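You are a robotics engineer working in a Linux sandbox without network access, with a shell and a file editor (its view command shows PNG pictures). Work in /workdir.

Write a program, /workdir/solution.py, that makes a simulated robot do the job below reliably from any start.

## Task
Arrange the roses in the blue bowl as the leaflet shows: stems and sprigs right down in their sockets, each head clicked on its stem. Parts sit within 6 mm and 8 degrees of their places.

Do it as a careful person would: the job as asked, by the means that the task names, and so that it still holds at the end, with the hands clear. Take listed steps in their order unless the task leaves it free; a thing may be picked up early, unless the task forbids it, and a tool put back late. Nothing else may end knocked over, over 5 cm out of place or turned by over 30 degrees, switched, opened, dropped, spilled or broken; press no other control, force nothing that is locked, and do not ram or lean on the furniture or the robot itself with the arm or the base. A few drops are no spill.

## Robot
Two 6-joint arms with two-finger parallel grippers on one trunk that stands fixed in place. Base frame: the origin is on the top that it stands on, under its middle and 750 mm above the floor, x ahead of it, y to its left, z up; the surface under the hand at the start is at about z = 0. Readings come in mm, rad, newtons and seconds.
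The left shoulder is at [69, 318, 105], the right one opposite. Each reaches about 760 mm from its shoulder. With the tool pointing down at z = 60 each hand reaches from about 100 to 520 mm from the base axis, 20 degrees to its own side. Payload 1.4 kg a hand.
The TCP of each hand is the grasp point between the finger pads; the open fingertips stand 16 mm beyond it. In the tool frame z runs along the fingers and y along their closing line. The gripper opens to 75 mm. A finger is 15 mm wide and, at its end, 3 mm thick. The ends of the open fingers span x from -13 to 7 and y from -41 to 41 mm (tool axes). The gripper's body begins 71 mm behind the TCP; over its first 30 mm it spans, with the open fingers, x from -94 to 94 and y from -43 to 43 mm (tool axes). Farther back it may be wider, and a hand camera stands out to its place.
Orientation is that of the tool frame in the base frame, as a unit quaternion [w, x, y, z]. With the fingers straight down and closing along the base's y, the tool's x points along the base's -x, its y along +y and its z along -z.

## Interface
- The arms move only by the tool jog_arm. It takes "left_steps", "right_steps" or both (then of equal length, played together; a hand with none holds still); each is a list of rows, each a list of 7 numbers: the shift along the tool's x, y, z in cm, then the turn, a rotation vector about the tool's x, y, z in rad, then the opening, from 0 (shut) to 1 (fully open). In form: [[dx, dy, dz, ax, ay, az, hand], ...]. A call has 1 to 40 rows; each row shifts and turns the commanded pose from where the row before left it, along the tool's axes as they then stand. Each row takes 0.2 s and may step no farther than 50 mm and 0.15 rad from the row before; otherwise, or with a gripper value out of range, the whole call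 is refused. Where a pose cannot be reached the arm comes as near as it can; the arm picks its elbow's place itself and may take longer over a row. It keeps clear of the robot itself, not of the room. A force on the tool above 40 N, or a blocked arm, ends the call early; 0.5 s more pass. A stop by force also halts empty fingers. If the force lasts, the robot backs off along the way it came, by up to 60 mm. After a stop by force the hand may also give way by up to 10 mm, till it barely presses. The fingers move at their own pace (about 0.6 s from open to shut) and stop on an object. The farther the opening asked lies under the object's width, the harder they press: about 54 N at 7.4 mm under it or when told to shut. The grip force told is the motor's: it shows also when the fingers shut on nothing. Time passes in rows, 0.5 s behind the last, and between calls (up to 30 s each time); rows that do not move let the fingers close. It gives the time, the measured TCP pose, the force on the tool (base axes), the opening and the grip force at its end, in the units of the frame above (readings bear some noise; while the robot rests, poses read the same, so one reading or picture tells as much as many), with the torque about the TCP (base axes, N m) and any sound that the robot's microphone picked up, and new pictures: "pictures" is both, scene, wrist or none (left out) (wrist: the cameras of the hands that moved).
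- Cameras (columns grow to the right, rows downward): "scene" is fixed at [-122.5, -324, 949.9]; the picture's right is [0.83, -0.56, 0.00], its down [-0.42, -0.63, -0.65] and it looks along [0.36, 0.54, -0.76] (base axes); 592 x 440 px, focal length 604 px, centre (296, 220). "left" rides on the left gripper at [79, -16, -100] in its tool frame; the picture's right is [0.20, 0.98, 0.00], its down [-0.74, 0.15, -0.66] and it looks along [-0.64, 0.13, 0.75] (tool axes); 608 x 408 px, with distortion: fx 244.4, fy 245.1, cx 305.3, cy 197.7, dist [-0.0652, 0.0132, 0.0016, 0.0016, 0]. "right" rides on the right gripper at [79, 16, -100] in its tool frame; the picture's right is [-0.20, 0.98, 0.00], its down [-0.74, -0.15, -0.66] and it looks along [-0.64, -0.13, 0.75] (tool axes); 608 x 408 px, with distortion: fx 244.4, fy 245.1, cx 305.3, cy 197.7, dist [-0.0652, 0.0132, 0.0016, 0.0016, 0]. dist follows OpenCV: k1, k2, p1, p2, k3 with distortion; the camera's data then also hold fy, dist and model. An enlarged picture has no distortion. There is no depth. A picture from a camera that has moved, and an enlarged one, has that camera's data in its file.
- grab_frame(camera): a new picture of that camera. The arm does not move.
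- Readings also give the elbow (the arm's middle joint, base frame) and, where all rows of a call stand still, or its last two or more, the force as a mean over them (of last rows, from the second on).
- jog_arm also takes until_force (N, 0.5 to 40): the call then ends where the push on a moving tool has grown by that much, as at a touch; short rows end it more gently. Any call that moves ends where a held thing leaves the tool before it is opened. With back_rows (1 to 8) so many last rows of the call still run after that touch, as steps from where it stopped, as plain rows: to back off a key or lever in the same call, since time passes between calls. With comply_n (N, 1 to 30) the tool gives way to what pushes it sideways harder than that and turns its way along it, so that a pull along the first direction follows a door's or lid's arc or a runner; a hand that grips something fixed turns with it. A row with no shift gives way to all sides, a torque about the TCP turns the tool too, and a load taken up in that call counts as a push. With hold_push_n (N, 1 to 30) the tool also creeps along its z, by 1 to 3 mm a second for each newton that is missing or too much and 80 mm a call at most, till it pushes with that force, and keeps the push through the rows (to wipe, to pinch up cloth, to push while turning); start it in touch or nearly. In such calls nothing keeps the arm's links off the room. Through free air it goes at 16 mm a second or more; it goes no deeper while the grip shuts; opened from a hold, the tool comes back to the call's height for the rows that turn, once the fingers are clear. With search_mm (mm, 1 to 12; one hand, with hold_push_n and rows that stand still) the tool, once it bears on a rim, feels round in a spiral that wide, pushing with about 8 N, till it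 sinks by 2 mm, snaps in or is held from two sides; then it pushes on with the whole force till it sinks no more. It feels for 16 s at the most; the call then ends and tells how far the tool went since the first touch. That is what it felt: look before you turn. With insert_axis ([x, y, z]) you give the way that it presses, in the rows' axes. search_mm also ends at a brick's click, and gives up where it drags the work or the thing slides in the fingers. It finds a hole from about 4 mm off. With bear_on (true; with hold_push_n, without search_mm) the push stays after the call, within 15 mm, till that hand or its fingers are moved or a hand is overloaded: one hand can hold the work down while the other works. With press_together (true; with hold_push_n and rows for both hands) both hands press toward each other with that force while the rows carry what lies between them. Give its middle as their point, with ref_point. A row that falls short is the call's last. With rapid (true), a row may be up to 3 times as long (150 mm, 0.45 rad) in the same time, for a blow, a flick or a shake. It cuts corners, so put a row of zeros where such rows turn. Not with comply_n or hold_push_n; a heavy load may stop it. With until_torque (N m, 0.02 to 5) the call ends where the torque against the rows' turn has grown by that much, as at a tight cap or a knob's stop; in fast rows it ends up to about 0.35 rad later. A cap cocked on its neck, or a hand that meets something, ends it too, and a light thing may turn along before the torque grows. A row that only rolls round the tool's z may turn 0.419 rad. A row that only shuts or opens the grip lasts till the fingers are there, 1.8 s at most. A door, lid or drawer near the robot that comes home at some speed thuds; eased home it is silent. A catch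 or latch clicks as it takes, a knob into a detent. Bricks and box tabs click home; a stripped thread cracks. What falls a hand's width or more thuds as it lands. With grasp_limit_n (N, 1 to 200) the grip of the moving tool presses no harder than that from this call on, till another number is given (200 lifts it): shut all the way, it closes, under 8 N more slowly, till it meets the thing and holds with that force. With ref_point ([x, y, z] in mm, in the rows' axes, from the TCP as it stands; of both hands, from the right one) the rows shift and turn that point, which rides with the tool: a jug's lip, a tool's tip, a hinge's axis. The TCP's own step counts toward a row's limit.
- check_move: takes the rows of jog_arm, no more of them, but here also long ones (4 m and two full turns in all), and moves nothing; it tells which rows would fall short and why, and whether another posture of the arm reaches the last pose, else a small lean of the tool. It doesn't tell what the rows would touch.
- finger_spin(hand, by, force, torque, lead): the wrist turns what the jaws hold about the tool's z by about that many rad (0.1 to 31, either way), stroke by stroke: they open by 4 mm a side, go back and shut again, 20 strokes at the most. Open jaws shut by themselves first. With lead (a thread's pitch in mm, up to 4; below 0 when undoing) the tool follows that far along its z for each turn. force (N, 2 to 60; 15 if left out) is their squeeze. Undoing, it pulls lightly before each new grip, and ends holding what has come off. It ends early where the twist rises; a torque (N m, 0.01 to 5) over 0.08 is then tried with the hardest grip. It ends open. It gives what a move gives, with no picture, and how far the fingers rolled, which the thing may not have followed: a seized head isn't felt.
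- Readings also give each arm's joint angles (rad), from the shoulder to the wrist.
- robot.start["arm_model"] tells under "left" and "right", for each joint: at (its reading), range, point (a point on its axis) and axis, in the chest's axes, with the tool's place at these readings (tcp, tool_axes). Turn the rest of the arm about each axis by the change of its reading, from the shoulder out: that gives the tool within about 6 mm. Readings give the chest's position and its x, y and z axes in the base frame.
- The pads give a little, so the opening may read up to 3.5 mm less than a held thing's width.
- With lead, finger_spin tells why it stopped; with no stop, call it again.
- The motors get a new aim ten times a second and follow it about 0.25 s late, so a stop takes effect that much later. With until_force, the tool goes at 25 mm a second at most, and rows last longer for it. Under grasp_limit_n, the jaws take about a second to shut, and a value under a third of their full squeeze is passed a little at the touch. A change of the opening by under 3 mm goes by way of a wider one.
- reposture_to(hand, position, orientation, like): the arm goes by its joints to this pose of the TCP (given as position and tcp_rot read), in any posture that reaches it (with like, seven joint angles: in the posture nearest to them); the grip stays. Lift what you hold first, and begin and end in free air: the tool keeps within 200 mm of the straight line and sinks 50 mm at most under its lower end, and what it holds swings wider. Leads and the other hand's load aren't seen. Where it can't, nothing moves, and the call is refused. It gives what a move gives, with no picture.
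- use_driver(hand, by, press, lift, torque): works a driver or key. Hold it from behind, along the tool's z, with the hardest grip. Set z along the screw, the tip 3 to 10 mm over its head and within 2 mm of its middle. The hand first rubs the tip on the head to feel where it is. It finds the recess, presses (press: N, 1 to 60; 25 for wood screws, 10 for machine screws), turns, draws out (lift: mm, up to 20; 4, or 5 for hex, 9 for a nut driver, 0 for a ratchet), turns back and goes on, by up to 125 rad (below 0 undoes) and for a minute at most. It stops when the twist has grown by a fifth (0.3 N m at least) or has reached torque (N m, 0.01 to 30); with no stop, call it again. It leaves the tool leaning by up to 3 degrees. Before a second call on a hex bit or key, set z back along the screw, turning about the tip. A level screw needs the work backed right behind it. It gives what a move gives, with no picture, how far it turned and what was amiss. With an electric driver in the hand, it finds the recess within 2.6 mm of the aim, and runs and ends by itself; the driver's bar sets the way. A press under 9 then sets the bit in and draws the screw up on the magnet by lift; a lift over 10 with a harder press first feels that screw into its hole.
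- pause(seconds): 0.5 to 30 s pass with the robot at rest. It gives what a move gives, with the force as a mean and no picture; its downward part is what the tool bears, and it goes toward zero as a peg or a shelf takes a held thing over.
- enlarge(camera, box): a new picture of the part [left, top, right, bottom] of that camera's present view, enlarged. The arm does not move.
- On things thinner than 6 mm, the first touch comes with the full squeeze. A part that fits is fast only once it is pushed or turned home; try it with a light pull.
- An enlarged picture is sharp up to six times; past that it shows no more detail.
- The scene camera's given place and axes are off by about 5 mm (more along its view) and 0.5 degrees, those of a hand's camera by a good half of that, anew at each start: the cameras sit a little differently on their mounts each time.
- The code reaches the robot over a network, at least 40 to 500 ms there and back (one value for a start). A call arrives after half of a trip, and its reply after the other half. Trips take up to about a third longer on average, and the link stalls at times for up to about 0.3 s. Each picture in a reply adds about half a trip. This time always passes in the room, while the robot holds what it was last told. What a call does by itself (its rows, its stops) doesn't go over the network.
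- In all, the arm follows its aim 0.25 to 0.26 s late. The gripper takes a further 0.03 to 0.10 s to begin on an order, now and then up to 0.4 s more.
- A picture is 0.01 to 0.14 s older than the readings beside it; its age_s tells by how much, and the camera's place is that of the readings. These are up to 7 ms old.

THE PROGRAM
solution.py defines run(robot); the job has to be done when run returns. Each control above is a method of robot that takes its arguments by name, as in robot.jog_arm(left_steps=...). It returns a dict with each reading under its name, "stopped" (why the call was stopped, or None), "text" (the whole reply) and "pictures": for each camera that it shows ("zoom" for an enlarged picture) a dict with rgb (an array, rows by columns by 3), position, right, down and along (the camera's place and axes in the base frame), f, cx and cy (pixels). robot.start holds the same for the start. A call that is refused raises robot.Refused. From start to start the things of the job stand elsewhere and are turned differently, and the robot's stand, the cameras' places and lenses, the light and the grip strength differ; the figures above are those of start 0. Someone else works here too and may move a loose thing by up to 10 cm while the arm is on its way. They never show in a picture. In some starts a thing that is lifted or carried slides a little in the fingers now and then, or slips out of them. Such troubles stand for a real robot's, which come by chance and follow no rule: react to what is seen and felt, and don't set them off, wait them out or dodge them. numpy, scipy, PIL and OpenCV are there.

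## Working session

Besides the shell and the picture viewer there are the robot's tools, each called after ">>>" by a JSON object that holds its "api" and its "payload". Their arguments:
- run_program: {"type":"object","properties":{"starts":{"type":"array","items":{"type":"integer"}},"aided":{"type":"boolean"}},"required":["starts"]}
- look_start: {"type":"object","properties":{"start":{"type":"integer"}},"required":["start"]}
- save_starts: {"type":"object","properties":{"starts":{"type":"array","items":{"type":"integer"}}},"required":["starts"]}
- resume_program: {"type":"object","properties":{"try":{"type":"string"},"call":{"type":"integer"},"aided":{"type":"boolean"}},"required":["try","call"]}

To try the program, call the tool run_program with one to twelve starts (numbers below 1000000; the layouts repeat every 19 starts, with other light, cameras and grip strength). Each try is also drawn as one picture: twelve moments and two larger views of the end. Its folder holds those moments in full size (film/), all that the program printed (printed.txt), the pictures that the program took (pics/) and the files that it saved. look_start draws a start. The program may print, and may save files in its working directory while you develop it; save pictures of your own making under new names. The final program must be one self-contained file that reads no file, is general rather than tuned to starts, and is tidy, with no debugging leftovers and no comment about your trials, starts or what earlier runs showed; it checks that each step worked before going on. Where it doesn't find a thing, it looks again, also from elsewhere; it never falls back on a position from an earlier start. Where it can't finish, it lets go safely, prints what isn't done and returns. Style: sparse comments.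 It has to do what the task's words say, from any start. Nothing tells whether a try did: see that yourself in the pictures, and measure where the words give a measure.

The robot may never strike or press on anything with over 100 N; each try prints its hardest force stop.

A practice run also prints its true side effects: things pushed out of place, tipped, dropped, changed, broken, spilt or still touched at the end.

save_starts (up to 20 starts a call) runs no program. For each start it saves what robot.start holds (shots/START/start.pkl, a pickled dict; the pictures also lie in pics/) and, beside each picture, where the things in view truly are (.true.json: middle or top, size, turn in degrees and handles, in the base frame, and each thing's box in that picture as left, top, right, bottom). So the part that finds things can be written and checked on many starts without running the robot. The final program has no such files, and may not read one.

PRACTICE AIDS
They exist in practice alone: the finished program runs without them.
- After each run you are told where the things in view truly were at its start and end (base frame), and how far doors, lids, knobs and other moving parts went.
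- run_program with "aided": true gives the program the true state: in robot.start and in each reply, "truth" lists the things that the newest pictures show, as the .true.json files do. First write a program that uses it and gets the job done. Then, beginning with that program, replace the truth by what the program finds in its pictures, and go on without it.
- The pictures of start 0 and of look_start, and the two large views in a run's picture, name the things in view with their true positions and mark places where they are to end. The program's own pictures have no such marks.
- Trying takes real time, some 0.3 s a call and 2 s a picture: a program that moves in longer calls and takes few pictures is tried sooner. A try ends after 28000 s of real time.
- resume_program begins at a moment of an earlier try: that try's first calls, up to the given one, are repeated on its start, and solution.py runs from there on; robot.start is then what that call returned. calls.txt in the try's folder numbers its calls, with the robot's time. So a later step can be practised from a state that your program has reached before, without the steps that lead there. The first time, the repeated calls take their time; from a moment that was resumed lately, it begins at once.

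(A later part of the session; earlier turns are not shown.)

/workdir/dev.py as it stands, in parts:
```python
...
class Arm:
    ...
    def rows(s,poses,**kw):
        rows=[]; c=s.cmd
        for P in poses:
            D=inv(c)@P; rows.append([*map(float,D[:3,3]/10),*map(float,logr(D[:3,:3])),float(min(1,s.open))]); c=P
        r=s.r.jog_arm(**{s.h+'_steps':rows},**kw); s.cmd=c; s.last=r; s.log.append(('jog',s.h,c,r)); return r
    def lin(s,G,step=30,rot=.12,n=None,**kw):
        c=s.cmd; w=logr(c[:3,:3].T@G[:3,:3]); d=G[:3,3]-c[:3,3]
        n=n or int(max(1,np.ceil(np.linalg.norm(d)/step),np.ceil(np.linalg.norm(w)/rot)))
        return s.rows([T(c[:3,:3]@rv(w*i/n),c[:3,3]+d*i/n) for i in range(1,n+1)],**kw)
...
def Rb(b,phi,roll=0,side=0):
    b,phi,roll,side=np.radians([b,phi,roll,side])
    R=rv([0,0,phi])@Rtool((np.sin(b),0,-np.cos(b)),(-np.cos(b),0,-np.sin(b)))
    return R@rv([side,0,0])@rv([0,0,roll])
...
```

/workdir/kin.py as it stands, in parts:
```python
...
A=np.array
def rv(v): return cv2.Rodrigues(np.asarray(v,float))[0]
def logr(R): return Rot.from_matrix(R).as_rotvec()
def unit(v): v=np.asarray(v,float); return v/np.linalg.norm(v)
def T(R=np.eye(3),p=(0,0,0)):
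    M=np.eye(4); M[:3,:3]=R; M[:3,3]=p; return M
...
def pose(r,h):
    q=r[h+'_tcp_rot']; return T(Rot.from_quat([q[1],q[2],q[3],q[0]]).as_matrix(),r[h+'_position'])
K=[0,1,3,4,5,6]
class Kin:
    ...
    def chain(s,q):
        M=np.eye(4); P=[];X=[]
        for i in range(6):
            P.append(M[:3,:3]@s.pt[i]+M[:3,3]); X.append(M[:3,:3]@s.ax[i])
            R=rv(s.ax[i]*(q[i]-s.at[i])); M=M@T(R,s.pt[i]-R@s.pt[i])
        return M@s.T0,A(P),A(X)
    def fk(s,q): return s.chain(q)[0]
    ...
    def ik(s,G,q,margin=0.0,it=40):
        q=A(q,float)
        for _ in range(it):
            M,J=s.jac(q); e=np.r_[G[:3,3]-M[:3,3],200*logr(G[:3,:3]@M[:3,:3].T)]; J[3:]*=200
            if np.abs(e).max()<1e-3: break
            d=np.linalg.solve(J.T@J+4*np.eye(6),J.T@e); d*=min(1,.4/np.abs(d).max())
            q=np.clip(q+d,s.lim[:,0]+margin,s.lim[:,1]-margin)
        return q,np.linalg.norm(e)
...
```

View /tmp/b.png

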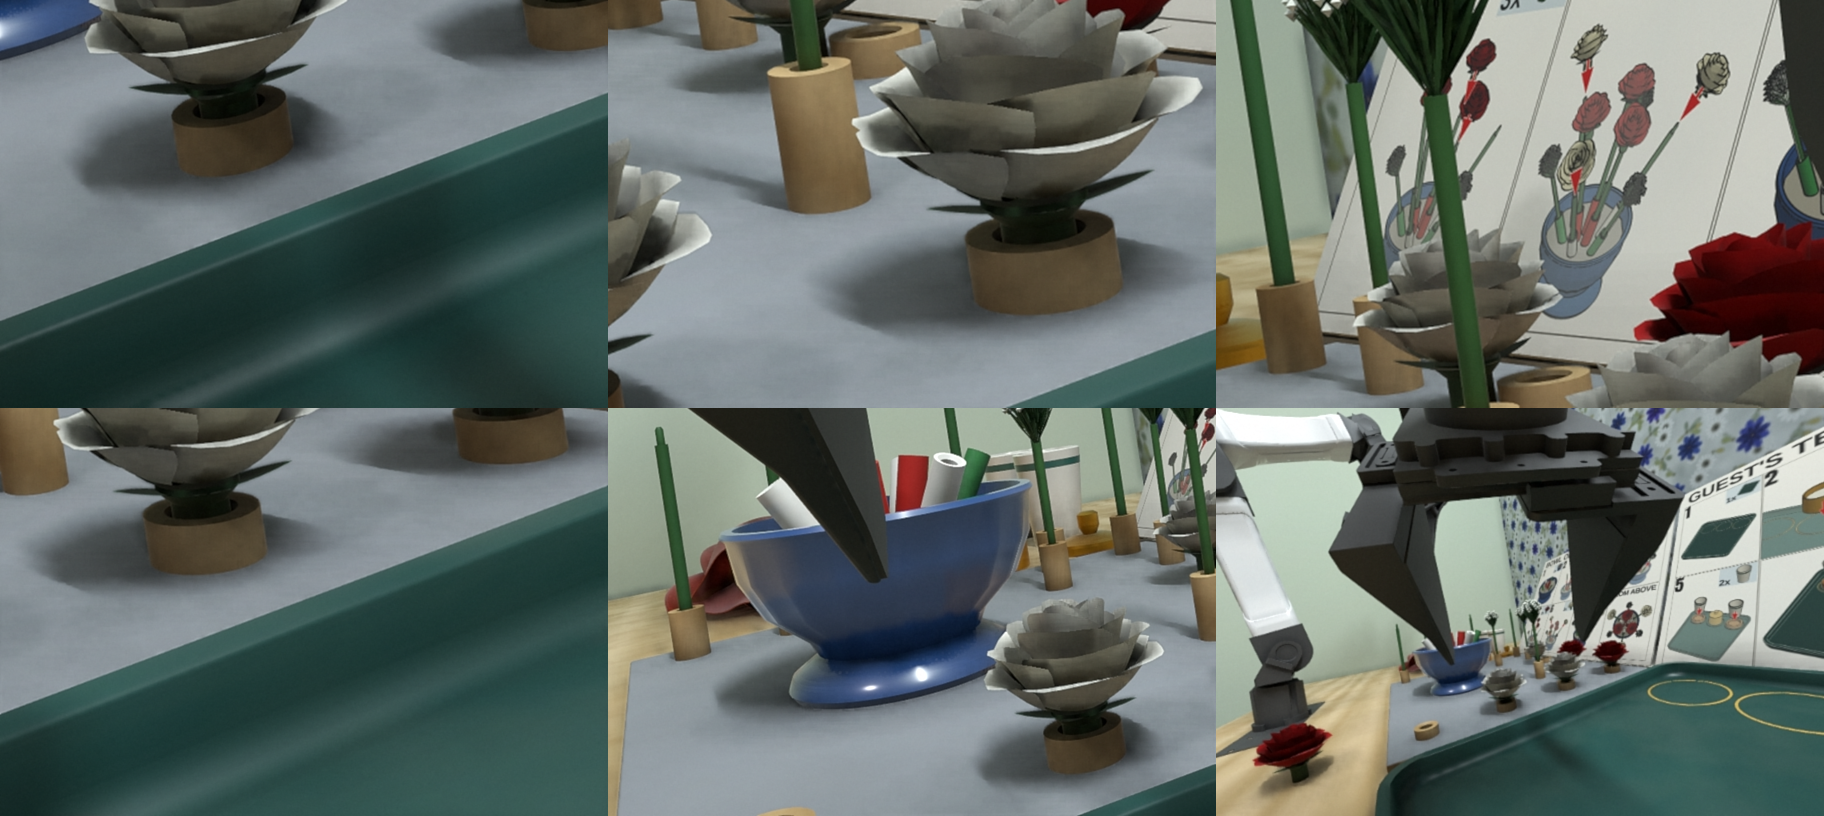

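```bash
cd /workdir; cat > vis.py <<'EOF'
import numpy as np, cv2
from kin import *
from scipy.ndimage import map_coordinates, gaussian_filter1d
class View:
    def __init__(s,p):
        rgb=p['rgb']; s.f,s.cx,s.cy=p['f'],p['cx'],p['cy']
        if 'dist' in p:
            Km=A([[p['f'],0,p['cx']-.5],[0,p['fy'],p['cy']-.5],[0,0,1]]); Kn=Km.copy(); Kn[1,1]=s.f
            rgb=cv2.undistort(rgb,Km,A(p['dist']),None,Kn)
        s.rgb=rgb; s.h,s.w=rgb.shape[:2]
        s.read=T(Rot.from_matrix(np.c_[p['right'],p['down'],p['along']]).as_matrix(),p['position']); s.T=s.read.copy()
        r,g,b=np.moveaxis(cv2.GaussianBlur(rgb.astype(np.float32),(0,0),.6),2,0); t=r+g+b+30
        s.ch={'red':np.clip((r-np.maximum(g,b))/t*4-.3,0,1),'green':np.clip((g-np.maximum(r,b))/t*7,0,1),'blue':np.clip((b-r)/t*5-.2,0,1),'white':np.minimum(np.minimum(r,g),b)/160,'lum':np.log(t)/1.0}
    @property
    def pos(s): return s.T[:3,3]
    def px(s,P,Tc=None):
        Tc=s.T if Tc is None else Tc
        c=(A(P,float)-Tc[:3,3])@Tc[:3,:3]; return s.f*c[...,:2]/c[...,2:]+[s.cx-.5,s.cy-.5]
    def depth(s,P): return (A(P,float)-s.pos)@s.T[:3,2]
    def ray(s,uv):
        uv=A(uv,float); d=np.concatenate([(uv-[s.cx-.5,s.cy-.5])/s.f,np.ones(uv.shape[:-1]+(1,))],-1)@s.T[:3,:3].T
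        return d/np.linalg.norm(d,axis=-1,keepdims=True)
    def at(s,name,uv): return map_coordinates(s.ch[name],[uv[...,1],uv[...,0]],order=1,mode='nearest')
    def inside(s,uv,m=2): return (uv[...,0]>m)&(uv[...,1]>m)&(uv[...,0]<s.w-1-m)&(uv[...,1]<s.h-1-m)
def perp(a):
    u=unit(np.cross(a,[0,0,1] if abs(a[2])<.9 else [1,0,0])); return u,np.cross(a,u)
G=dict(Ro=62.,Ri=58.,H=80.,Rf=43.,zf=10.,zg=62.,red=[15,95,14,6.,3.7,0],white=[42,92,35,6.,3.7,60],green=[44,90,35,5.,2.9,0])
def sockets(G):
    o=[]
    for c in ('red','white','green'):
        m,z,t,r,ri,a0=G[c]; t=np.radians(t)
        for k in range(3):
            a=np.radians(a0+120*k); e=A([np.cos(a),np.sin(a),0]); o.append((c,e*m+[0,0,z],e*np.sin(t)+[0,0,np.cos(t)],r,ri))
    return o
def blocked(P,eye,rods,own=None):
    D=eye-P; D/=np.linalg.norm(D,axis=1,keepdims=True); hid=np.zeros(len(P),bool)
    for i,(a,b,r) in enumerate(rods):
        u=b-a; L=np.linalg.norm(u); u=u/L; w=P-a; k=D@u
        t=np.clip((w@u-k*np.sum(w*D,1))/np.maximum(1-k*k,1e-6),0,L); q=a+t[:,None]*u-P
        s=np.sum(q*D,1); d=np.linalg.norm(q-s[:,None]*D,axis=1)
        hid|=(d<r)&(s>0)&(own!=i if own is not None else True)
    return hid
def contour(G,eye):
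    """points, outward normals, channel, owner"""
    P=[];N=[];C=[];O=[]
    def add(p,n,c,o): P.append(p);N.append(np.broadcast_to(n,p.shape));C.extend([c]*len(p));O.extend([o]*len(p))
    a=np.linspace(0,2*np.pi,90,endpoint=False); e=np.c_[np.cos(a),np.sin(a),0*a]
    add(e*G['Ro']+[0,0,G['H']],e,'blue',-1); add(e*G['Ri']+[0,0,G['H']],-e,'blue',-2); add(e*G['Rf']+[0,0,G['zf']],e,'blue',-3)
    a=np.linspace(0,2*np.pi,16,endpoint=False)
    for i,(c,m,ax,r,ri) in enumerate(sockets(G)):
        u,v=perp(ax); e=np.outer(np.cos(a),u)+np.outer(np.sin(a),v)
        add(m+e*r,e,c,i); add(m+e*ri,-e,'lum',i)
        w=eye-m; w=w-ax*(w@ax); d=np.linalg.norm(w); w/=d; n=np.cross(ax,w); k=min(r/d,1)
        for sg in (1,-1):
            nn=sg*n*np.sqrt(1-k*k)+w*k; add(m+nn*r-np.outer(np.linspace(2,23,8),ax),nn,c,i+100)
    return np.vstack(P),np.vstack(N),A(C),A(O)
def visible(G,eye,P,N,C,O):
    S=sockets(G); D=eye-P; D/=np.linalg.norm(D,axis=1,keepdims=True); facing=np.sum(D*N,1)
    ok=~blocked(P,eye,[(m-ax*2,m-ax*40,r+.7) for c,m,ax,r,ri in S],O%100-(O<0)*1000)
    ok&=~((O==-1)&(facing>np.abs(D[:,2])*.45))&~((O==-2)&(facing>0))
    t=(G['H']-P[:,2])/D[:,2]; rad=np.linalg.norm((P+t[:,None]*D)[:,:2],axis=1)
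    ok&=~((O>=0)&(t>0)&(rad>G['Ri']-1))
    ok&=~((O==-3)&((rad<G['Ro']+6)|(facing<0)))
    for i,(c,m,ax,r,ri) in enumerate(S):
        top=D@ax
        ok&=~((O==i)&(C!='lum')&((facing>0)|(top<-.05)))&~((O==i)&(C=='lum')&((top<.4)|(facing>0)))
        ok&=~((O==i+100)&(top>.95))
    return ok
def edges(v,P,N,C,reach):
    uv=v.px(P); Tn=np.cross(N,P-v.pos); n=v.px(P+N*.1)-uv
    return uv,n
def tangent_normals(v,G):
    pass
EOF
cat > bowlfit.py <<'EOF'
from vis import *
import pickle
def contour2(G,eye):
    P,N,C,O=contour(G,eye); S=sockets(G); Tn=np.zeros_like(P)
    Tn[O<0]=np.cross([0,0,1],N[O<0])
    for i,s in enumerate(S): Tn[O==i]=np.cross(s[2],N[O==i]); Tn[O==i+100]=s[2]
    return P,N,Tn,C,O
def measure(v,P,N,Tn,C,reach,minstep=.12):
    uv=v.px(P); t=v.px(P+Tn*.1)-uv; n=t[:,::-1]*[1,-1]; n/=np.linalg.norm(n,axis=1,keepdims=True)+1e-9
    n*=np.sign(np.sum(n*(v.px(P+N*.1)-uv),1))[:,None]
    sc=v.f/np.median(v.depth(P)); R=max(reach*sc,2.); st=max(.5,R/20); o=np.arange(-R-3*st,R+3.1*st,st)
    pts=uv[:,None]+o[None,:,None]*n[:,None]; prof=np.zeros(pts.shape[:2])
    for c in set(C): prof[C==c]=v.at(c,pts[C==c])
    sg=max(.8,R/8)/st; g=-gaussian_filter1d(prof,sg,axis=1,order=1,mode='nearest')*sg*2.5
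    k=np.argmax((g*np.exp(-.5*(o/R)**2))[:,1:-1],1)+1; i=np.arange(len(P)); a,b,c=g[i,k-1],g[i,k],g[i,k+1]
    d=o[k]+st*np.clip((a-c)/(2*np.minimum(a-2*b+c,-1e-9)),-1,1)
    ok=(b>minstep)&(np.abs(d)<R)&v.inside(uv,R*.5+2)&(v.depth(P)>20)
    return uv+n*d[:,None],n,ok,np.clip(b/.4,0,1)
def move(Tc,x,pivot):
    R=rv(x[3:]); return T(R,pivot-R@pivot+x[:3])@Tc
def coarse(v,G,reach=35):
    P,N,Tn,C,O=contour2(G,v.pos); ok=visible(G,v.pos,P,N,C,O)&(C!='lum'); P,N,C=P[ok],N[ok],C[ok]
    sc=v.f/v.depth([0,0,85]); best=(-1e9,)
    sm={c:cv2.GaussianBlur(v.ch[c],(0,0),sc*1.) for c in set(C)}
    g=np.arange(-reach,reach+.1,1.5)*sc; sh=np.stack(np.meshgrid(g,g),-1).reshape(-1,2)
    for roll in (-.08,-.04,0,.04,.08):
      for dz in (-12,0,12):
        ax=unit(A([0,0,85])-v.pos); Tc=move(v.T,np.r_[ax*dz,ax*roll],v.pos); s=np.zeros(len(sh))
        for c in sm:
            m=C==c
            for sg,Q in ((1,P[m]-N[m]*2),(-1,P[m]+N[m]*2)):
                uv=(v.px(Q,Tc)[None]+sh[:,None]+.5).astype(int)
                s+=sg*sm[c][np.clip(uv[...,1],0,v.h-1),np.clip(uv[...,0],0,v.w-1)].sum(1)*(1 if c!='white' else .7)
        k=s.argmax()
        if s[k]>best[0]: best=(s[k],Tc,sh[k])
    v.T=best[1]; c=A([0,0,85.]); r0=v.ray(v.px(c)); r1=v.ray(v.px(c)+best[2]); v.T=move(v.T,np.r_[0,0,0,np.cross(r1,r0)],v.pos)
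    return best[0]
def refine(v,G,reaches=(4,3,2,1.5,1,1)):
    T0=v.T.copy(); piv=A([0,0,85.])
    for reach in reaches:
        P,N,Tn,C,O=contour2(G,v.pos); vis=visible(G,v.pos,P,N,C,O)
        uv,n,ok,w=measure(v,P,N,Tn,C,reach); ok&=vis; sc=v.f/v.depth(piv)
        for it in range(3):
            f=lambda Tc: np.sum((v.px(P[ok],Tc)-uv[ok])*n[ok],1)/sc
            r=f(v.T); J=np.stack([(f(move(v.T,np.eye(6)[k]*1e-4,piv))-r)/1e-4 for k in range(6)],1)
            W=w[ok]/(1+(r/(reach*.25))**2)
            x=-np.linalg.solve(J.T@(J*W[:,None])+np.diag([.01]*3+[100]*3),J.T@(W*r)); v.T=move(v.T,x,piv)
    v.m=(ok,uv,n,w,P,vis); return ok.sum(),vis.sum(),np.median(np.abs(r))
def draw(v):
    ok,uv,n,w,P,vis=v.m; im=v.rgb[...,::-1].copy()
    for p,o in zip(v.px(P)[vis],ok[vis]): cv2.circle(im,(int(p[0]*16),int(p[1]*16)),16,(0,255,255) if o else (255,0,255),-1,cv2.LINE_AA,4)
    return im
def grid(ims,n,sc=1):
    ims=[cv2.resize(i[:408,:592],None,fx=sc,fy=sc,interpolation=cv2.INTER_AREA) for i in ims]
    while len(ims)%n: ims.append(ims[0]*0)
    return np.vstack([np.hstack(ims[i:i+n]) for i in range(0,len(ims),n)])
if __name__=='__main__':
    from scipy.optimize import least_squares
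    np.set_printoptions(precision=3,suppress=True,linewidth=160)
    V=[]
    for s in (0,1,6,13):
        B,out,_=pickle.load(open(f'runs/004_start{s}/log.pkl','rb'))
        for j,(h,r,zs) in enumerate(out):
            v=View(zs[0]); v.B=A([B[0],B[1],0]); v.T[:3,3]-=v.B; v.tag=(s,j,h); v.reading={k:x for k,x in r.items() if k!='pictures'}
            if v.inside(v.px([0,0,85]),10): V.append(v)
    for v in V: coarse(v,G)
    keys=['Ro','Ri','H','Rf','zf']
    def pack(G): return np.r_[[G[k] for k in keys],G['red'],G['white'],G['green']]
    def unpack(x):
        g=dict(G); g.update(zip(keys,x)); g['red'],g['white'],g['green']=x[5:11],x[11:17],x[17:23]; return g
    for rnd,rs in enumerate([(5,4),(4,3),(3,3),(2,2),(1.5,1.5),(1,1),(1,1)]):
        st=[refine(v,G,rs) for v in V]; x0=pack(G); H=np.zeros((23,23)); b=np.zeros(23); piv=A([0,0,85.])
        med=np.median([s[2] for s in st])
        for v,s in zip(V,st):
            if s[2]>1.8*med or s[0]<60: continue
            ok,uv,n,w,P,vis=v.m; sc=v.f/v.depth(piv)
            f=lambda x,Tc: np.sum((v.px(contour(unpack(x),v.pos)[0][ok],Tc)-uv[ok])*n[ok],1)/sc
            r=f(x0,v.T); Jc=np.stack([(f(x0,move(v.T,np.eye(6)[k]*1e-4,piv))-r)/1e-4 for k in range(6)],1)
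            Jg=np.stack([(f(x0+np.eye(23)[k]*1e-3,v.T)-r)/1e-3 for k in range(23)],1)
            W=np.sqrt(w[ok]/(1+(r/(rs[-1]*.25))**2)); Jc*=W[:,None]; Jg*=W[:,None]; r=r*W
            Jg-=Jc@np.linalg.lstsq(Jc,Jg,rcond=None)[0]; H+=Jg.T@Jg; b+=Jg.T@r
        reg=np.ones(23)*.5; reg[0]=1e6; reg[2]=1e6; reg[10]=1e6
        G=unpack(x0-np.linalg.solve(H+np.diag(reg),b)); print(med,pack(G))
    for v in V: v.st=refine(v,G,(2,1,1))
    print([(v.tag[:2],int(v.st[0]),round(float(v.st[2]),2)) for v in V])
    cv2.imwrite('/tmp/a.png',grid([draw(v) for v in V[:20:2]][:9],3))
    pickle.dump((G,[(v.tag,v.B,v.T,v.read,v.st,v.reading) for v in V]),open('bowlfit.pkl','wb'))
EOF
time python3 bowlfit.py
```

```text
0.7011374061490432 [62.    57.742 80.    45.03  12.09  15.972 97.391 12.191  6.043  3.653 -0.    41.843 94.448 30.185  6.463  3.697 60.125 44.629 93.776 30.949  5.103  2.665
  0.036]
0.22595897120885747 [62.    57.665 80.    45.578 12.741 16.12  98.093 12.034  6.085  3.749 -0.    41.843 95.063 29.507  6.503  3.84  60.157 44.809 94.963 30.257  5.157  2.845
  0.058]
0.16470966598075581 [62.    57.616 80.    45.658 12.975 16.161 98.27  12.081  6.09   3.785 -0.    41.831 95.195 29.449  6.503  3.904 60.16  44.843 95.229 30.183  5.173  2.944
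  0.055]
0.15768678904292666 [62.    57.671 80.    45.682 12.918 16.188 98.275 12.071  6.089  3.814 -0.    41.874 95.188 29.522  6.497  3.985 60.152 44.865 95.227 30.129  5.167  2.996
  0.035]
0.1487845469944502 [62.    57.738 80.    45.699 12.847 16.208 98.261 12.065  6.086  3.84  -0.    41.915 95.173 29.577  6.494  4.077 60.156 44.881 95.196 30.086  5.16   3.041
  0.026]
0.13552875047680235 [62.    57.802 80.    45.712 12.785 16.229 98.253 12.066  6.079  3.87  -0.    41.956 95.17  29.627  6.49   4.212 60.171 44.891 95.166 30.046  5.149  3.095
  0.026]
0.13107010091739804 [62.    57.837 80.    45.714 12.751 16.242 98.244 12.08   6.076  3.892 -0.    41.982 95.166 29.682  6.486  4.365 60.176 44.898 95.151 30.025  5.141  3.143
  0.029]
[((0, 0), 364, 0.1), ((0, 1), 267, 0.11), ((0, 2), 329, 0.14), ((0, 3), 225, 0.09), ((0, 4), 234, 0.12), ((0, 5), 235, 0.1), ((0, 6), 189, 0.09), ((0, 7), 244, 0.12), ((0, 8), 253, 0.13), ((0, 9), 273, 0.11), ((0, 10), 322, 0.13), ((0, 11), 278, 0.17), ((0, 13), 260, 0.1), ((0, 14), 281, 0.13), ((0, 15), 233, 0.14), ((0, 16), 292, 0.13), ((0, 17), 274, 0.11), ((0, 18), 350, 0.11), ((0, 19), 135, 0.19), ((1, 0), 369, 0.08), ((1, 1), 284, 0.13), ((1, 2), 332, 0.14), ((1, 3), 246, 0.12), ((1, 4), 237, 0.13), ((1, 5), 246, 0.12), ((1, 6), 208, 0.1), ((1, 7), 255, 0.13), ((1, 8), 252, 0.13), ((1, 9), 274, 0.11), ((1, 10), 340, 0.14), ((1, 11), 276, 0.18), ((1, 13), 274, 0.12), ((1, 14), 291, 0.12), ((1, 15), 230, 0.14), ((1, 16), 291, 0.1), ((1, 17), 287, 0.09), ((1, 18), 132, 0.13), ((6, 0), 380, 0.11), ((6, 1), 285, 0.13), ((6, 2), 334, 0.14), ((6, 3), 253, 0.12), ((6, 4), 246, 0.14), ((6, 5), 234, 0.13), ((6, 6), 216, 0.12), ((6, 7), 240, 0.13), ((6, 8), 278, 0.14), ((6, 9), 275, 0.14), ((6, 10), 317, 0.15), ((6, 11), 285, 0.17), ((6, 13), 281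, 0.13), ((6, 14), 246, 0.09), ((6, 15), 220, 0.12), ((6, 16), 254, 0.1), ((6, 17), 262, 0.11), ((6, 18), 319, 0.1), ((6, 19), 168, 0.13), ((13, 0), 350, 0.09), ((13, 1), 296, 0.12), ((13, 2), 334, 0.14), ((13, 3), 275, 0.14), ((13, 4), 258, 0.14), ((13, 5), 239, 0.12), ((13, 6), 228, 0.13), ((13, 7), 265, 0.13), ((13, 8), 285, 0.15), ((13, 9), 302, 0.16), ((13, 10), 339, 0.16), ((13, 11), 295, 0.17), ((13, 13), 298, 0.14), ((13, 14), 266, 0.11), ((13, 15), 221, 0.11), ((13, 16), 265, 0.1), ((13, 17), 277, 0.1), ((13, 18), 347, 0.09), ((13, 19), 173, 0.13)]
real	2m23.970s
user	2m17.258s
sys	0m10.862s
```

View /tmp/a.png

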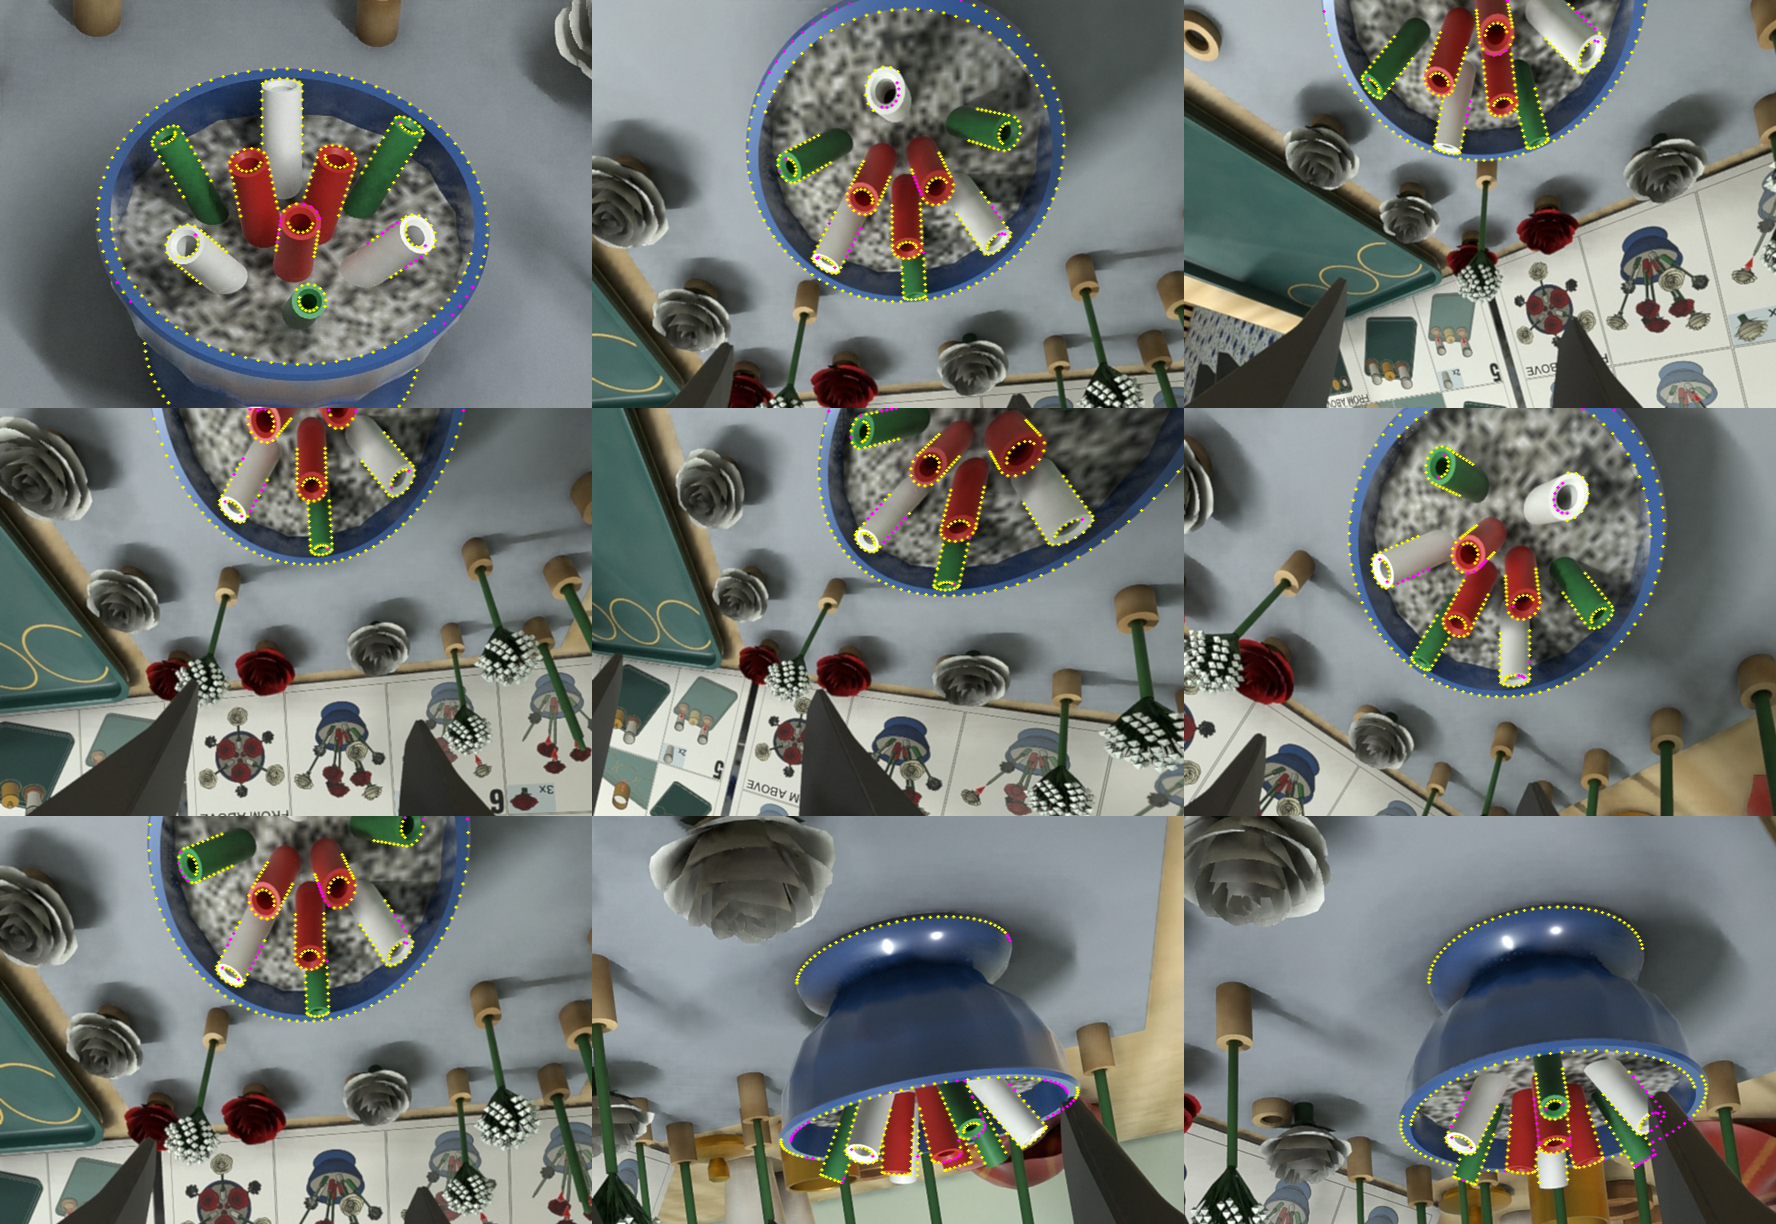

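```bash
cd /workdir; cat > kinfit.py <<'EOF'
from vis import *
import pickle
from scipy.optimize import least_squares
np.set_printoptions(precision=2,suppress=True,linewidth=160)
G,V=pickle.load(open('bowlfit.pkl','rb'))
st=pickle.load(open('shots/0/start.pkl','rb'))
for tag,B,Tc,Tr,s,r in V:
    h=tag[2]
    if h=='scene': print(tag,'dist ratio',np.linalg.norm(Tc[:3,3]-[0,0,85])/np.linalg.norm(Tr[:3,3]-B-[0,0,85]), np.degrees(logr(Tc[:3,:3]@Tr[:3,:3].T))); continue
    if tag[0] not in (0,13): continue
    Tt=pose(r,h); X=inv(Tt)@Tr; Tw=T(p=B)@Tc; Ttrue=Tw@inv(X)
    print(tag,A(r[h+'_joint angles'])[K],Ttrue[:3,3]-Tt[:3,3],np.degrees(logr(Ttrue[:3,:3]@Tt[:3,:3].T)),np.degrees(logr(Tt[:3,:3].T@Ttrue[:3,:3])))
print(X)
EOF
python3 kinfit.py
```

```text
(0, 0, 'scene') dist ratio 1.0039016149025781 [-0.07 -0.28  0.59]
(0, 1, 'left') [ 0.35 -0.08  1.5   1.38  1.57  0.  ] [-1.04 -3.08  3.52] [ 0.67 -2.46 -0.89] [-1.08 -2.08  1.35]
(0, 2, 'left') [ 0.38 -0.09  1.58  1.38  1.58  0.02] [-0.01 -4.09  3.11] [ 0.41 -2.42 -1.09] [-0.9  -2.13  1.37]
(0, 3, 'left') [ 0.36 -0.26  1.77  1.11  1.57  0.01] [-0.7  -2.94  5.72] [ 0.68 -2.18 -0.9 ] [-0.75 -1.81  1.47]
(0, 4, 'left') [ 0.26 -0.22  1.74  1.19  1.28 -0.55] [-0.74 -3.52  4.99] [ 1.1  -2.81 -1.  ] [-1.98 -0.97  2.29]
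(0, 5, 'left') [ 0.45 -0.21  1.72  1.21  1.9   0.64] [-1.23 -3.72  5.27] [ 0.15 -1.98 -0.99] [ 0.81 -1.94  0.69]
(0, 6, 'left') [ 0.31  0.12  1.36  1.39  1.57 -0.04] [-0.7  -3.84  3.64] [ 0.63 -2.49 -1.36] [-1.02 -2.14  1.68]
(0, 7, 'left') [ 0.37 -0.1   1.66  1.25  2.01  0.03] [-2.12 -4.17  5.14] [ 0.52 -1.84 -0.69] [-0.81 -1.84  0.28]
(0, 8, 'left') [ 0.28  0.05  1.5   1.27  1.12 -0.07] [-1.08 -3.24  2.14] [ 0.71 -3.27 -1.2 ] [-1.27 -1.85  2.76]
(0, 9, 'left') [ 0.47 -0.14  1.65  1.29  1.61 -0.67] [-0.69 -5.35  5.27] [ 0.61 -2.43 -0.83] [-2.19 -0.74  1.27]
(0, 10, 'left') [ 0.22 -0.14  1.66  1.28  1.53  0.66] [-1.36 -1.89  3.32] [ 0.45 -2.82 -1.44] [ 1.17 -2.34  1.83]
(0, 11, 'left') [ 0.41 -0.77  2.12  1.01  1.61  0.04] [-1.66 -2.92  7.09] [ 0.55 -2.31 -0.46] [-0.59 -1.99  1.25]
(0, 13, 'left') [ 0.34 -0.07  1.49  1.38  1.57 -0.01] [-0.32 -3.41  4.12] [ 0.68 -2.46 -0.94] [-1.07 -2.09  1.38]
(0, 14, 'right') [ 0.73 -0.07  1.67  0.96  1.17 -0.54] [  6.36 -16.49  -7.93] [-4.89  0.84  0.7 ] [-0.4   4.97 -0.57]
(0, 15, 'right') [ 0.68 -0.2   2.02  0.59  1.05 -0.51] [  6.64 -14.17 -11.06] [-4.81  0.98  0.52] [-0.48  4.9  -0.24]
(0, 16, 'right') [ 0.57  0.26  1.26  1.25  0.96 -0.98] [  4.35 -12.66  -5.64] [-4.12  1.28  1.32] [-2.12  3.98  0.06]
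(0, 17, 'right') [ 1.11 -0.17  1.77  0.85  1.61  0.05] [  9.76 -19.86  -9.08] [-5.91 -0.39  0.89] [ 1.98  4.93 -2.77]
(0, 18, 'right') [ 0.98  0.48  0.83  1.41  1.44 -0.3 ] [  6.55 -17.19  -3.56] [-5.73 -0.11  1.63] [ 0.73  5.5  -2.16]
(0, 19, 'right') [ 0.61 -0.35  2.39  0.24  1.09 -0.38] [  6.91 -12.53 -13.39] [-4.68  1.63  0.24] [-0.14  4.96 -0.2 ]
(1, 0, 'scene') dist ratio 0.9972491798916829 [-0.09  0.03  0.13]
(6, 0, 'scene') dist ratio 1.0028464733274969 [-0.14  0.16  0.34]
(13, 0, 'scene') dist ratio 0.9988086348772626 [0.12 0.09 0.36]
(13, 1, 'left') [ 0.43 -0.25  1.63  1.42  1.6   0.08] [-2.7   3.03 -1.34] [0.21 2.21 1.76] [-0.09  2.15 -1.85]
(13, 2, 'left') [ 0.47 -0.25  1.7   1.42  1.6   0.12] [-1.92  3.31 -0.56] [0.35 2.21 1.81] [-0.07  2.19 -1.87]
(13, 3, 'left') [ 0.45 -0.43  1.87  1.18  1.62  0.09] [-2.46  2.33 -3.11] [0.15 2.58 1.19] [ 0.04  2.47 -1.41]
(13, 4, 'left') [ 0.33 -0.4   1.85  1.22  1.32 -0.48] [-3.41  2.53 -2.04] [-0.07  2.72  1.36] [ 1.15  1.71 -2.23]
(13, 5, 'left') [ 0.57 -0.35  1.81  1.3   1.95  0.76] [-0.9   4.63 -2.63] [0.14 2.28 1.4 ] [-1.33  2.16 -0.85]
(13, 6, 'left') [ 0.37 -0.06  1.55  1.38  1.58  0.02] [-2.87  1.91 -0.03] [0.19 2.09 1.63] [ 0.07  2.04 -1.7 ]
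(13, 7, 'left') [ 0.46 -0.26  1.77  1.33  2.04  0.11] [-2.87  2.67 -2.23] [-0.04  1.91  1.76] [ 0.05  2.41 -0.98]
(13, 8, 'left') [ 0.34 -0.13  1.68  1.25  1.14 -0.01] [-2.05  3.07  0.75] [0.34 2.66 1.3 ] [ 0.11  1.79 -2.39]
(13, 9, 'left') [ 0.58 -0.29  1.76  1.34  1.64 -0.56] [-3.02  4.97 -2.53] [0.52 2.18 1.87] [ 1.29  1.85 -1.86]
(13, 10, 'left') [ 0.29 -0.32  1.78  1.33  1.55  0.72] [-1.55  2.21 -1.05] [-0.44  2.34  1.39] [-0.97  1.93 -1.72]
(13, 11, 'left') [ 0.68 -0.91  2.12  1.18  1.81  0.26] [-1.34  4.64 -5.3 ] [-0.04  2.09  1.  ] [-0.2   1.96 -1.23]
(13, 13, 'left') [ 0.43 -0.23  1.61  1.42  1.6   0.07] [-2.59  2.91 -1.67] [0.2  2.25 1.74] [-0.02  2.19 -1.83]
(13, 14, 'right') [ 0.86 -0.21  1.8   0.94  1.24 -0.42] [-3.96 -1.84  5.79] [ 1.07 -0.07 -0.83] [ 0.42 -1.07  0.71]
(13, 15, 'right') [ 0.81 -0.35  2.14  0.58  1.14 -0.41] [-4.94 -2.7   5.54] [ 1.09 -0.09 -0.28] [ 0.14 -1.08  0.26]
(13, 16, 'right') [ 0.65  0.08  1.5   1.15  1.   -0.88] [-2.98 -1.03  5.59] [ 0.94 -0.27 -0.77] [ 0.77 -0.92  0.36]
(13, 17, 'right') [ 1.28 -0.24  1.83  0.86  1.72  0.18] [-7.27 -0.06  4.19] [ 1.17  0.42 -0.47] [-0.42 -0.81  0.97]
(13, 18, 'right') [ 1.09  0.34  1.04  1.34  1.48 -0.2 ] [-5.91  2.16  3.63] [ 0.95 -0.07 -0.74] [ 0.15 -0.93  0.75]
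(13, 19, 'right') [ 0.77 -0.54  2.51  0.27  1.21 -0.28] [-5.49 -2.55  6.76] [ 1.05 -0.07 -0.09] [-0.1  -1.01  0.29]
[[ -0.2   -0.74  -0.64  79.12]
 [  0.98  -0.15  -0.14  16.96]
 [  0.    -0.66   0.76 -99.74]
 [  0.     0.     0.     1.  ]]
```

```bash
cd /workdir; cat > kinfit.py <<'EOF'
from vis import *
import pickle
from scipy.optimize import least_squares
np.set_printoptions(precision=2,suppress=True,linewidth=160)
G,V=pickle.load(open('bowlfit.pkl','rb'))
st=pickle.load(open('shots/0/start.pkl','rb'))
def grav(k,q):
    M,P,X=k.chain(q); com=[(P[1]+P[2])/2,(P[2]+P[3])/2,P[4],M[:3,3]-M[:3,2]*110]; m=[1.4,1.0,.8,.8]; last=[1,2,3,5]
    return A([sum(mm*9.81e-3*(np.cross(c-P[j],[0,0,-1])@X[j]) for c,mm,l in zip(com,m,last) if l>=j) for j in range(6)])
piv=A([0,0,85.])
for mode in (0,1,2):
  print('mode',mode)
  for s in (0,1,6,13):
    for h in ('left','right'):
        k=Kin(st,h); D=[]
        for tag,B,Tc,Tr,ss,r in V:
            if tag[0]==s and tag[2]==h and ss[0]>170:
                Tt=pose(r,h); q=A(r[h+'_joint angles'])[K]; q=np.round(np.degrees(q),1)*np.pi/180; D.append((q,inv(Tt)@Tr,Tc,B,grav(k,q),Tt))
        X0=D[0][1]
        def res(x,full=False):
            o=[]
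            for q,X,Tc,B,g,Tt in D:
                Tp=T(p=-B+[0,0,1.3])@T(rv(np.radians(x[21:24])),x[18:21])@k.fk(q+np.radians(x[:6]+(mode>0)*x[12:18]*g))@inv(k.fk(q))@Tr_(Tt,X)@T(rv(np.radians(x[9:12])),x[6:9])
                E=Tp@inv(Tc); o.append(np.r_[E[:3,:3]@piv+E[:3,3]-piv,np.degrees(logr(E[:3,:3]))])
            o=A(o)
            if full: return o
            return np.r_[(o/[.3,.3,.3,.15,.15,.15]).ravel(),x[:6]/2,x[6:9]/2,x[9:12]/.3,x[12:18]/.3,x[18:21]/(.5 if mode<2 else 5),x[21:24]/(.01 if mode<2 else 1)]
        Tr_=lambda Tt,X: Tt@X
        x=least_squares(res,np.zeros(24)).x; o=res(x,True)
        print(s,h,len(D),'rms',o.std(0),'off',x[:6],'cam',x[6:12],'\n      comp',x[12:18],'base',x[18:])
EOF
python3 kinfit.py
```

```text
mode 0
0 left 12 rms [0.45 0.34 0.66 0.15 0.22 0.16] off [ 0.6  -0.79  0.54 -2.01  0.96 -0.97] cam [-0.68  1.7  -1.2   0.2   0.04  0.12] 
      comp [ 0. -0.  0.  0. -0. -0.] base [-5.03 -1.71 -1.24  0.   -0.    0.01]
0 right 5 rms [1.07 0.59 0.88 0.14 0.2  0.14] off [-0.48  0.78  0.06  3.79  1.59 -3.  ] cam [-5.12  3.7  -0.96  0.46 -0.36 -0.09] 
      comp [ 0.  0. -0.  0.  0. -0.] base [ 1.46  0.98  0.33 -0.    0.    0.  ]
1 left 12 rms [0.27 0.26 0.94 0.18 0.13 0.19] off [-0.55 -0.71  0.09 -1.61 -1.86 -0.8 ] cam [-0.67 -0.79 -4.05 -0.03  0.01  0.12] 
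      comp [-0. -0.  0. -0.  0.  0.] base [-6.54 -0.19 -1.69 -0.   -0.    0.01]
1 right 4 rms [1.   0.61 0.48 0.18 0.05 0.16] off [-0.78  0.95 -0.24  2.78  0.27 -2.88] cam [-2.66  1.48  0.95  0.36 -0.04  0.11] 
      comp [ 0.  0. -0.  0.  0.  0.] base [ 0.43  0.32  0.18 -0.   -0.    0.  ]
6 left 12 rms [0.29 0.3  0.63 0.13 0.17 0.13] off [-0.27 -0.65  0.36 -0.29 -0.07  2.07] cam [-0.83 -0.31  1.68 -0.05  0.09  0.03] 
      comp [ 0. -0.  0. -0.  0. -0.] base [-2.8   0.56 -1.29 -0.   -0.    0.01]
6 right 5 rms [1.02 0.87 1.41 0.4  0.14 0.14] off [ 0.89 -1.24  2.89 -5.57 -2.03  6.33] cam [ 8.88  1.07 -2.67  0.14 -0.67 -0.93] 
      comp [-0. -0.  0. -0.  0. -0.] base [-0.87 -1.14 -0.11 -0.   -0.   -0.  ]
13 left 12 rms [0.31 0.6  0.43 0.14 0.15 0.15] off [-0.81 -0.13  0.67  1.28 -0.54  1.08] cam [-1.29  2.02  0.05  0.36  0.09  0.12] 
      comp [-0.  0. -0.  0. -0.  0.] base [ 3.21  0.35 -0.26 -0.    0.   -0.01]
13 right 6 rms [0.77 0.55 0.72 0.14 0.13 0.18] off [ 0.23  0.6  -0.08 -1.11 -0.78  1.02] cam [ 2.67  2.32 -6.13 -0.43 -0.46 -0.55] 
      comp [-0. -0. -0.  0.  0.  0.] base [-1.1  -2.22 -0.1   0.   -0.   -0.  ]
mode 1
0 left 12 rms [0.44 0.34 0.37 0.13 0.3  0.14] off [ 0.55 -2.18  2.8  -2.55  0.9  -1.01] cam [-0.95  1.88 -0.84  0.4   0.09  0.17] 
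      comp [ 0.    0.14 -0.26  0.51  0.45  0.19] base [-2.96 -2.47 -0.41  0.   -0.    0.01]
0 right 5 rms [0.86 0.54 0.4  0.26 0.1  0.14] off [-0.28  2.35 -0.42  4.25  1.86 -2.96] cam [-5.47  3.2  -1.65  0.05 -0.28 -0.01] 
      comp [ 0.   -0.11 -0.09  0.    0.01 -0.01] base [ 0.47 -0.35  0.14  0.    0.    0.  ]
1 left 12 rms [0.3  0.38 0.43 0.11 0.35 0.16] off [-0.49 -2.85  2.23 -2.35 -1.84 -0.71] cam [-0.76  0.16 -3.65  0.28  0.05  0.14] 
      comp [ 0.    0.25 -0.16  0.59  0.38  0.24] base [-3.36 -0.31 -0.62 -0.   -0.    0.01]
1 right 4 rms [0.94 0.57 0.32 0.15 0.06 0.16] off [-0.59  1.63 -0.42  2.89  0.49 -2.74] cam [-3.26  1.27  0.57  0.3   0.03  0.18] 
      comp [-0.   -0.07 -0.01 -0.05 -0.18  0.  ] base [ 0.22 -0.13  0.14 -0.   -0.    0.  ]
6 left 12 rms [0.21 0.24 0.47 0.1  0.22 0.11] off [-0.2  -1.54 -0.01 -0.55 -0.04  2.15] cam [-0.79 -0.25  2.08  0.14  0.11  0.05] 
      comp [-0.    0.16  0.14  0.38  0.31  0.27] base [-1.45  0.5  -0.71 -0.   -0.    0.  ]
6 right 5 rms [1.02 0.81 1.18 0.45 0.13 0.13] off [ 0.82 -1.96  0.18 -4.83 -2.2   6.27] cam [ 9.03  0.92 -2.5   0.21 -0.78 -0.99] 
      comp [ 0.    0.08  0.49 -0.87  0.1  -0.  ] base [-0.69 -0.73 -0.01 -0.   -0.   -0.  ]
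13 left 12 rms [0.26 0.6  0.36 0.18 0.15 0.14] off [-0.8   0.13 -0.24  1.24 -0.49  1.08] cam [-1.17  1.48  0.45  0.38  0.06  0.1 ] 
      comp [-0.   -0.04  0.13  0.15 -0.03  0.15] base [ 2.57  0.48  0.   -0.    0.   -0.01]
13 right 6 rms [0.73 0.5  0.33 0.12 0.09 0.16] off [ 0.14 -0.72  0.85 -1.63 -0.94  1.06] cam [ 2.68  3.35 -5.77 -0.05 -0.55 -0.62] 
      comp [-0.    0.09  0.01  0.03 -0.09 -0.01] base [-0.18 -0.62  0.13 -0.   -0.   -0.  ]
mode 2
0 left 12 rms [0.23 0.31 0.21 0.08 0.14 0.13] off [ 0.85 -0.83  0.69 -2.44  1.16 -1.44] cam [-0.13  2.01  0.23  0.59 -0.13 -0.07] 
      comp [ 0.    0.   -0.06  0.14  0.17  0.14] base [-5.77 -5.08 -0.85  0.06  0.18  0.8 ]
0 right 5 rms [0.62 0.51 0.36 0.16 0.11 0.13] off [-0.2   1.59  0.15  3.84  1.67 -1.41] cam [-1.4   0.61 -1.56  0.02 -0.48 -0.39] 
      comp [-0.   -0.08 -0.05 -0.08  0.12 -0.01] base [ 8.29 -8.52  0.74 -0.33 -0.38  1.28]
1 left 12 rms [0.16 0.3  0.16 0.08 0.12 0.12] off [ 0.24 -0.06 -0.65 -2.29 -1.95 -0.88] cam [-0.36 -0.09 -2.34  0.45 -0.04  0.02] 
      comp [0.   0.04 0.12 0.07 0.1  0.26] base [-5.23 -0.88 -2.2   0.11 -0.58  1.01]
1 right 4 rms [0.82 0.54 0.28 0.07 0.1  0.13] off [-0.42  1.56  0.02  2.69  0.41 -1.47] cam [-1.09 -1.45  0.79  0.11 -0.07 -0.02] 
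      comp [-0.   -0.08 -0.04 -0.12 -0.11  0.  ] base [ 6.4  -7.53  0.27 -0.43 -0.47  0.89]
6 left 12 rms [0.2  0.29 0.33 0.08 0.17 0.1 ] off [ 0.   -0.13 -2.06  0.23 -0.18  2.18] cam [-0.71  0.11  2.51  0.24  0.11  0.05] 
      comp [ 0.    0.05  0.3  -0.    0.22  0.17] base [-0.81  1.2  -5.6   0.04 -0.67  0.23]
6 right 5 rms [0.84 0.99 0.88 0.2  0.12 0.13] off [ 1.67  0.54 -1.58 -5.37 -2.1   6.  ] cam [ 3.29  0.79  5.38  0.23 -0.32 -0.2 ] 
      comp [ 0.   -0.05  0.61 -1.09  0.09 -0.  ] base [ -6.74 -11.33   3.48  -0.48  -0.52  -1.41]
13 left 12 rms [0.26 0.34 0.31 0.09 0.15 0.13] off [-1.27 -0.98 -0.49  2.02 -0.88  1.23] cam [-1.43  1.98 -0.63  0.25  0.14  0.17] 
      comp [0.   0.07 0.17 0.1  0.09 0.1 ] base [ 4.63  1.83 -4.45  0.32  0.06 -0.57]
13 right 6 rms [0.69 0.54 0.13 0.06 0.06 0.12] off [ 0.34 -0.02  0.49 -2.25 -0.94  1.54] cam [ 1.49  0.35 -2.43  0.07 -0.39 -0.4 ] 
      comp [ 0.    0.05  0.09  0.13 -0.04 -0.01] base [ 0.73 -5.71  3.75 -0.01 -0.7   0.01]
```

```bash
cd /workdir; cat > solution.py <<'EOF'
import sys,os,time
sys.path.insert(0,'/workdir')
from dev import *
def run(robot):
    log=[]; L=Arm(robot,'left',log); rng=np.random.default_rng(0); out=[]
    L.lin(T(Rb(30,65),L.cmd[:3,3]+[0,0,110]))
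    G=T(Rb(30,-20),[330,210,215]); L.lin(G)
    q=Rot.from_matrix(G[:3,:3]).as_quat()
    r=robot.reposture_to(hand='left',position=[330,210,215],orientation=[q[3],*q[:3]]); L.last=r
    q0=L.k.ik(G,L.q)[0]
    def play(tag,qs,**kw):
        r=L.rows([L.k.fk(q) for q in qs],**kw); out.append((tag,A(qs),L.q,L.T,r['clock'],r['left_wrist_force']))
    play('s',[q0])
    for sg in (1,-1,1):
        for i in range(8):
            q0=q0+sg*.002; play('ramp',[q0])
    for amp,n in ((.012,6),(.02,10),(0,1),(0,5)):
        for i in range(7):
            q0=q0+rng.normal(0,.005,6)
            play(('d',amp,n),[q0+amp*(-1)**k*(1-k/n)*A([1,1,-1,1,1,1]) for k in range(n)]+[q0])
    for i in range(7):
        q0=q0+rng.normal(0,.005,6); n=6
        play(('slow',.01,n),[q0+.01*(-1)**(k//2)*(1-k//2/n)*A([1,1,-1,1,1,1]) for k in range(2*n)]+[q0])
    pickle.dump(out,open('log.pkl','wb'))
EOF
```

```text
(no output)
```

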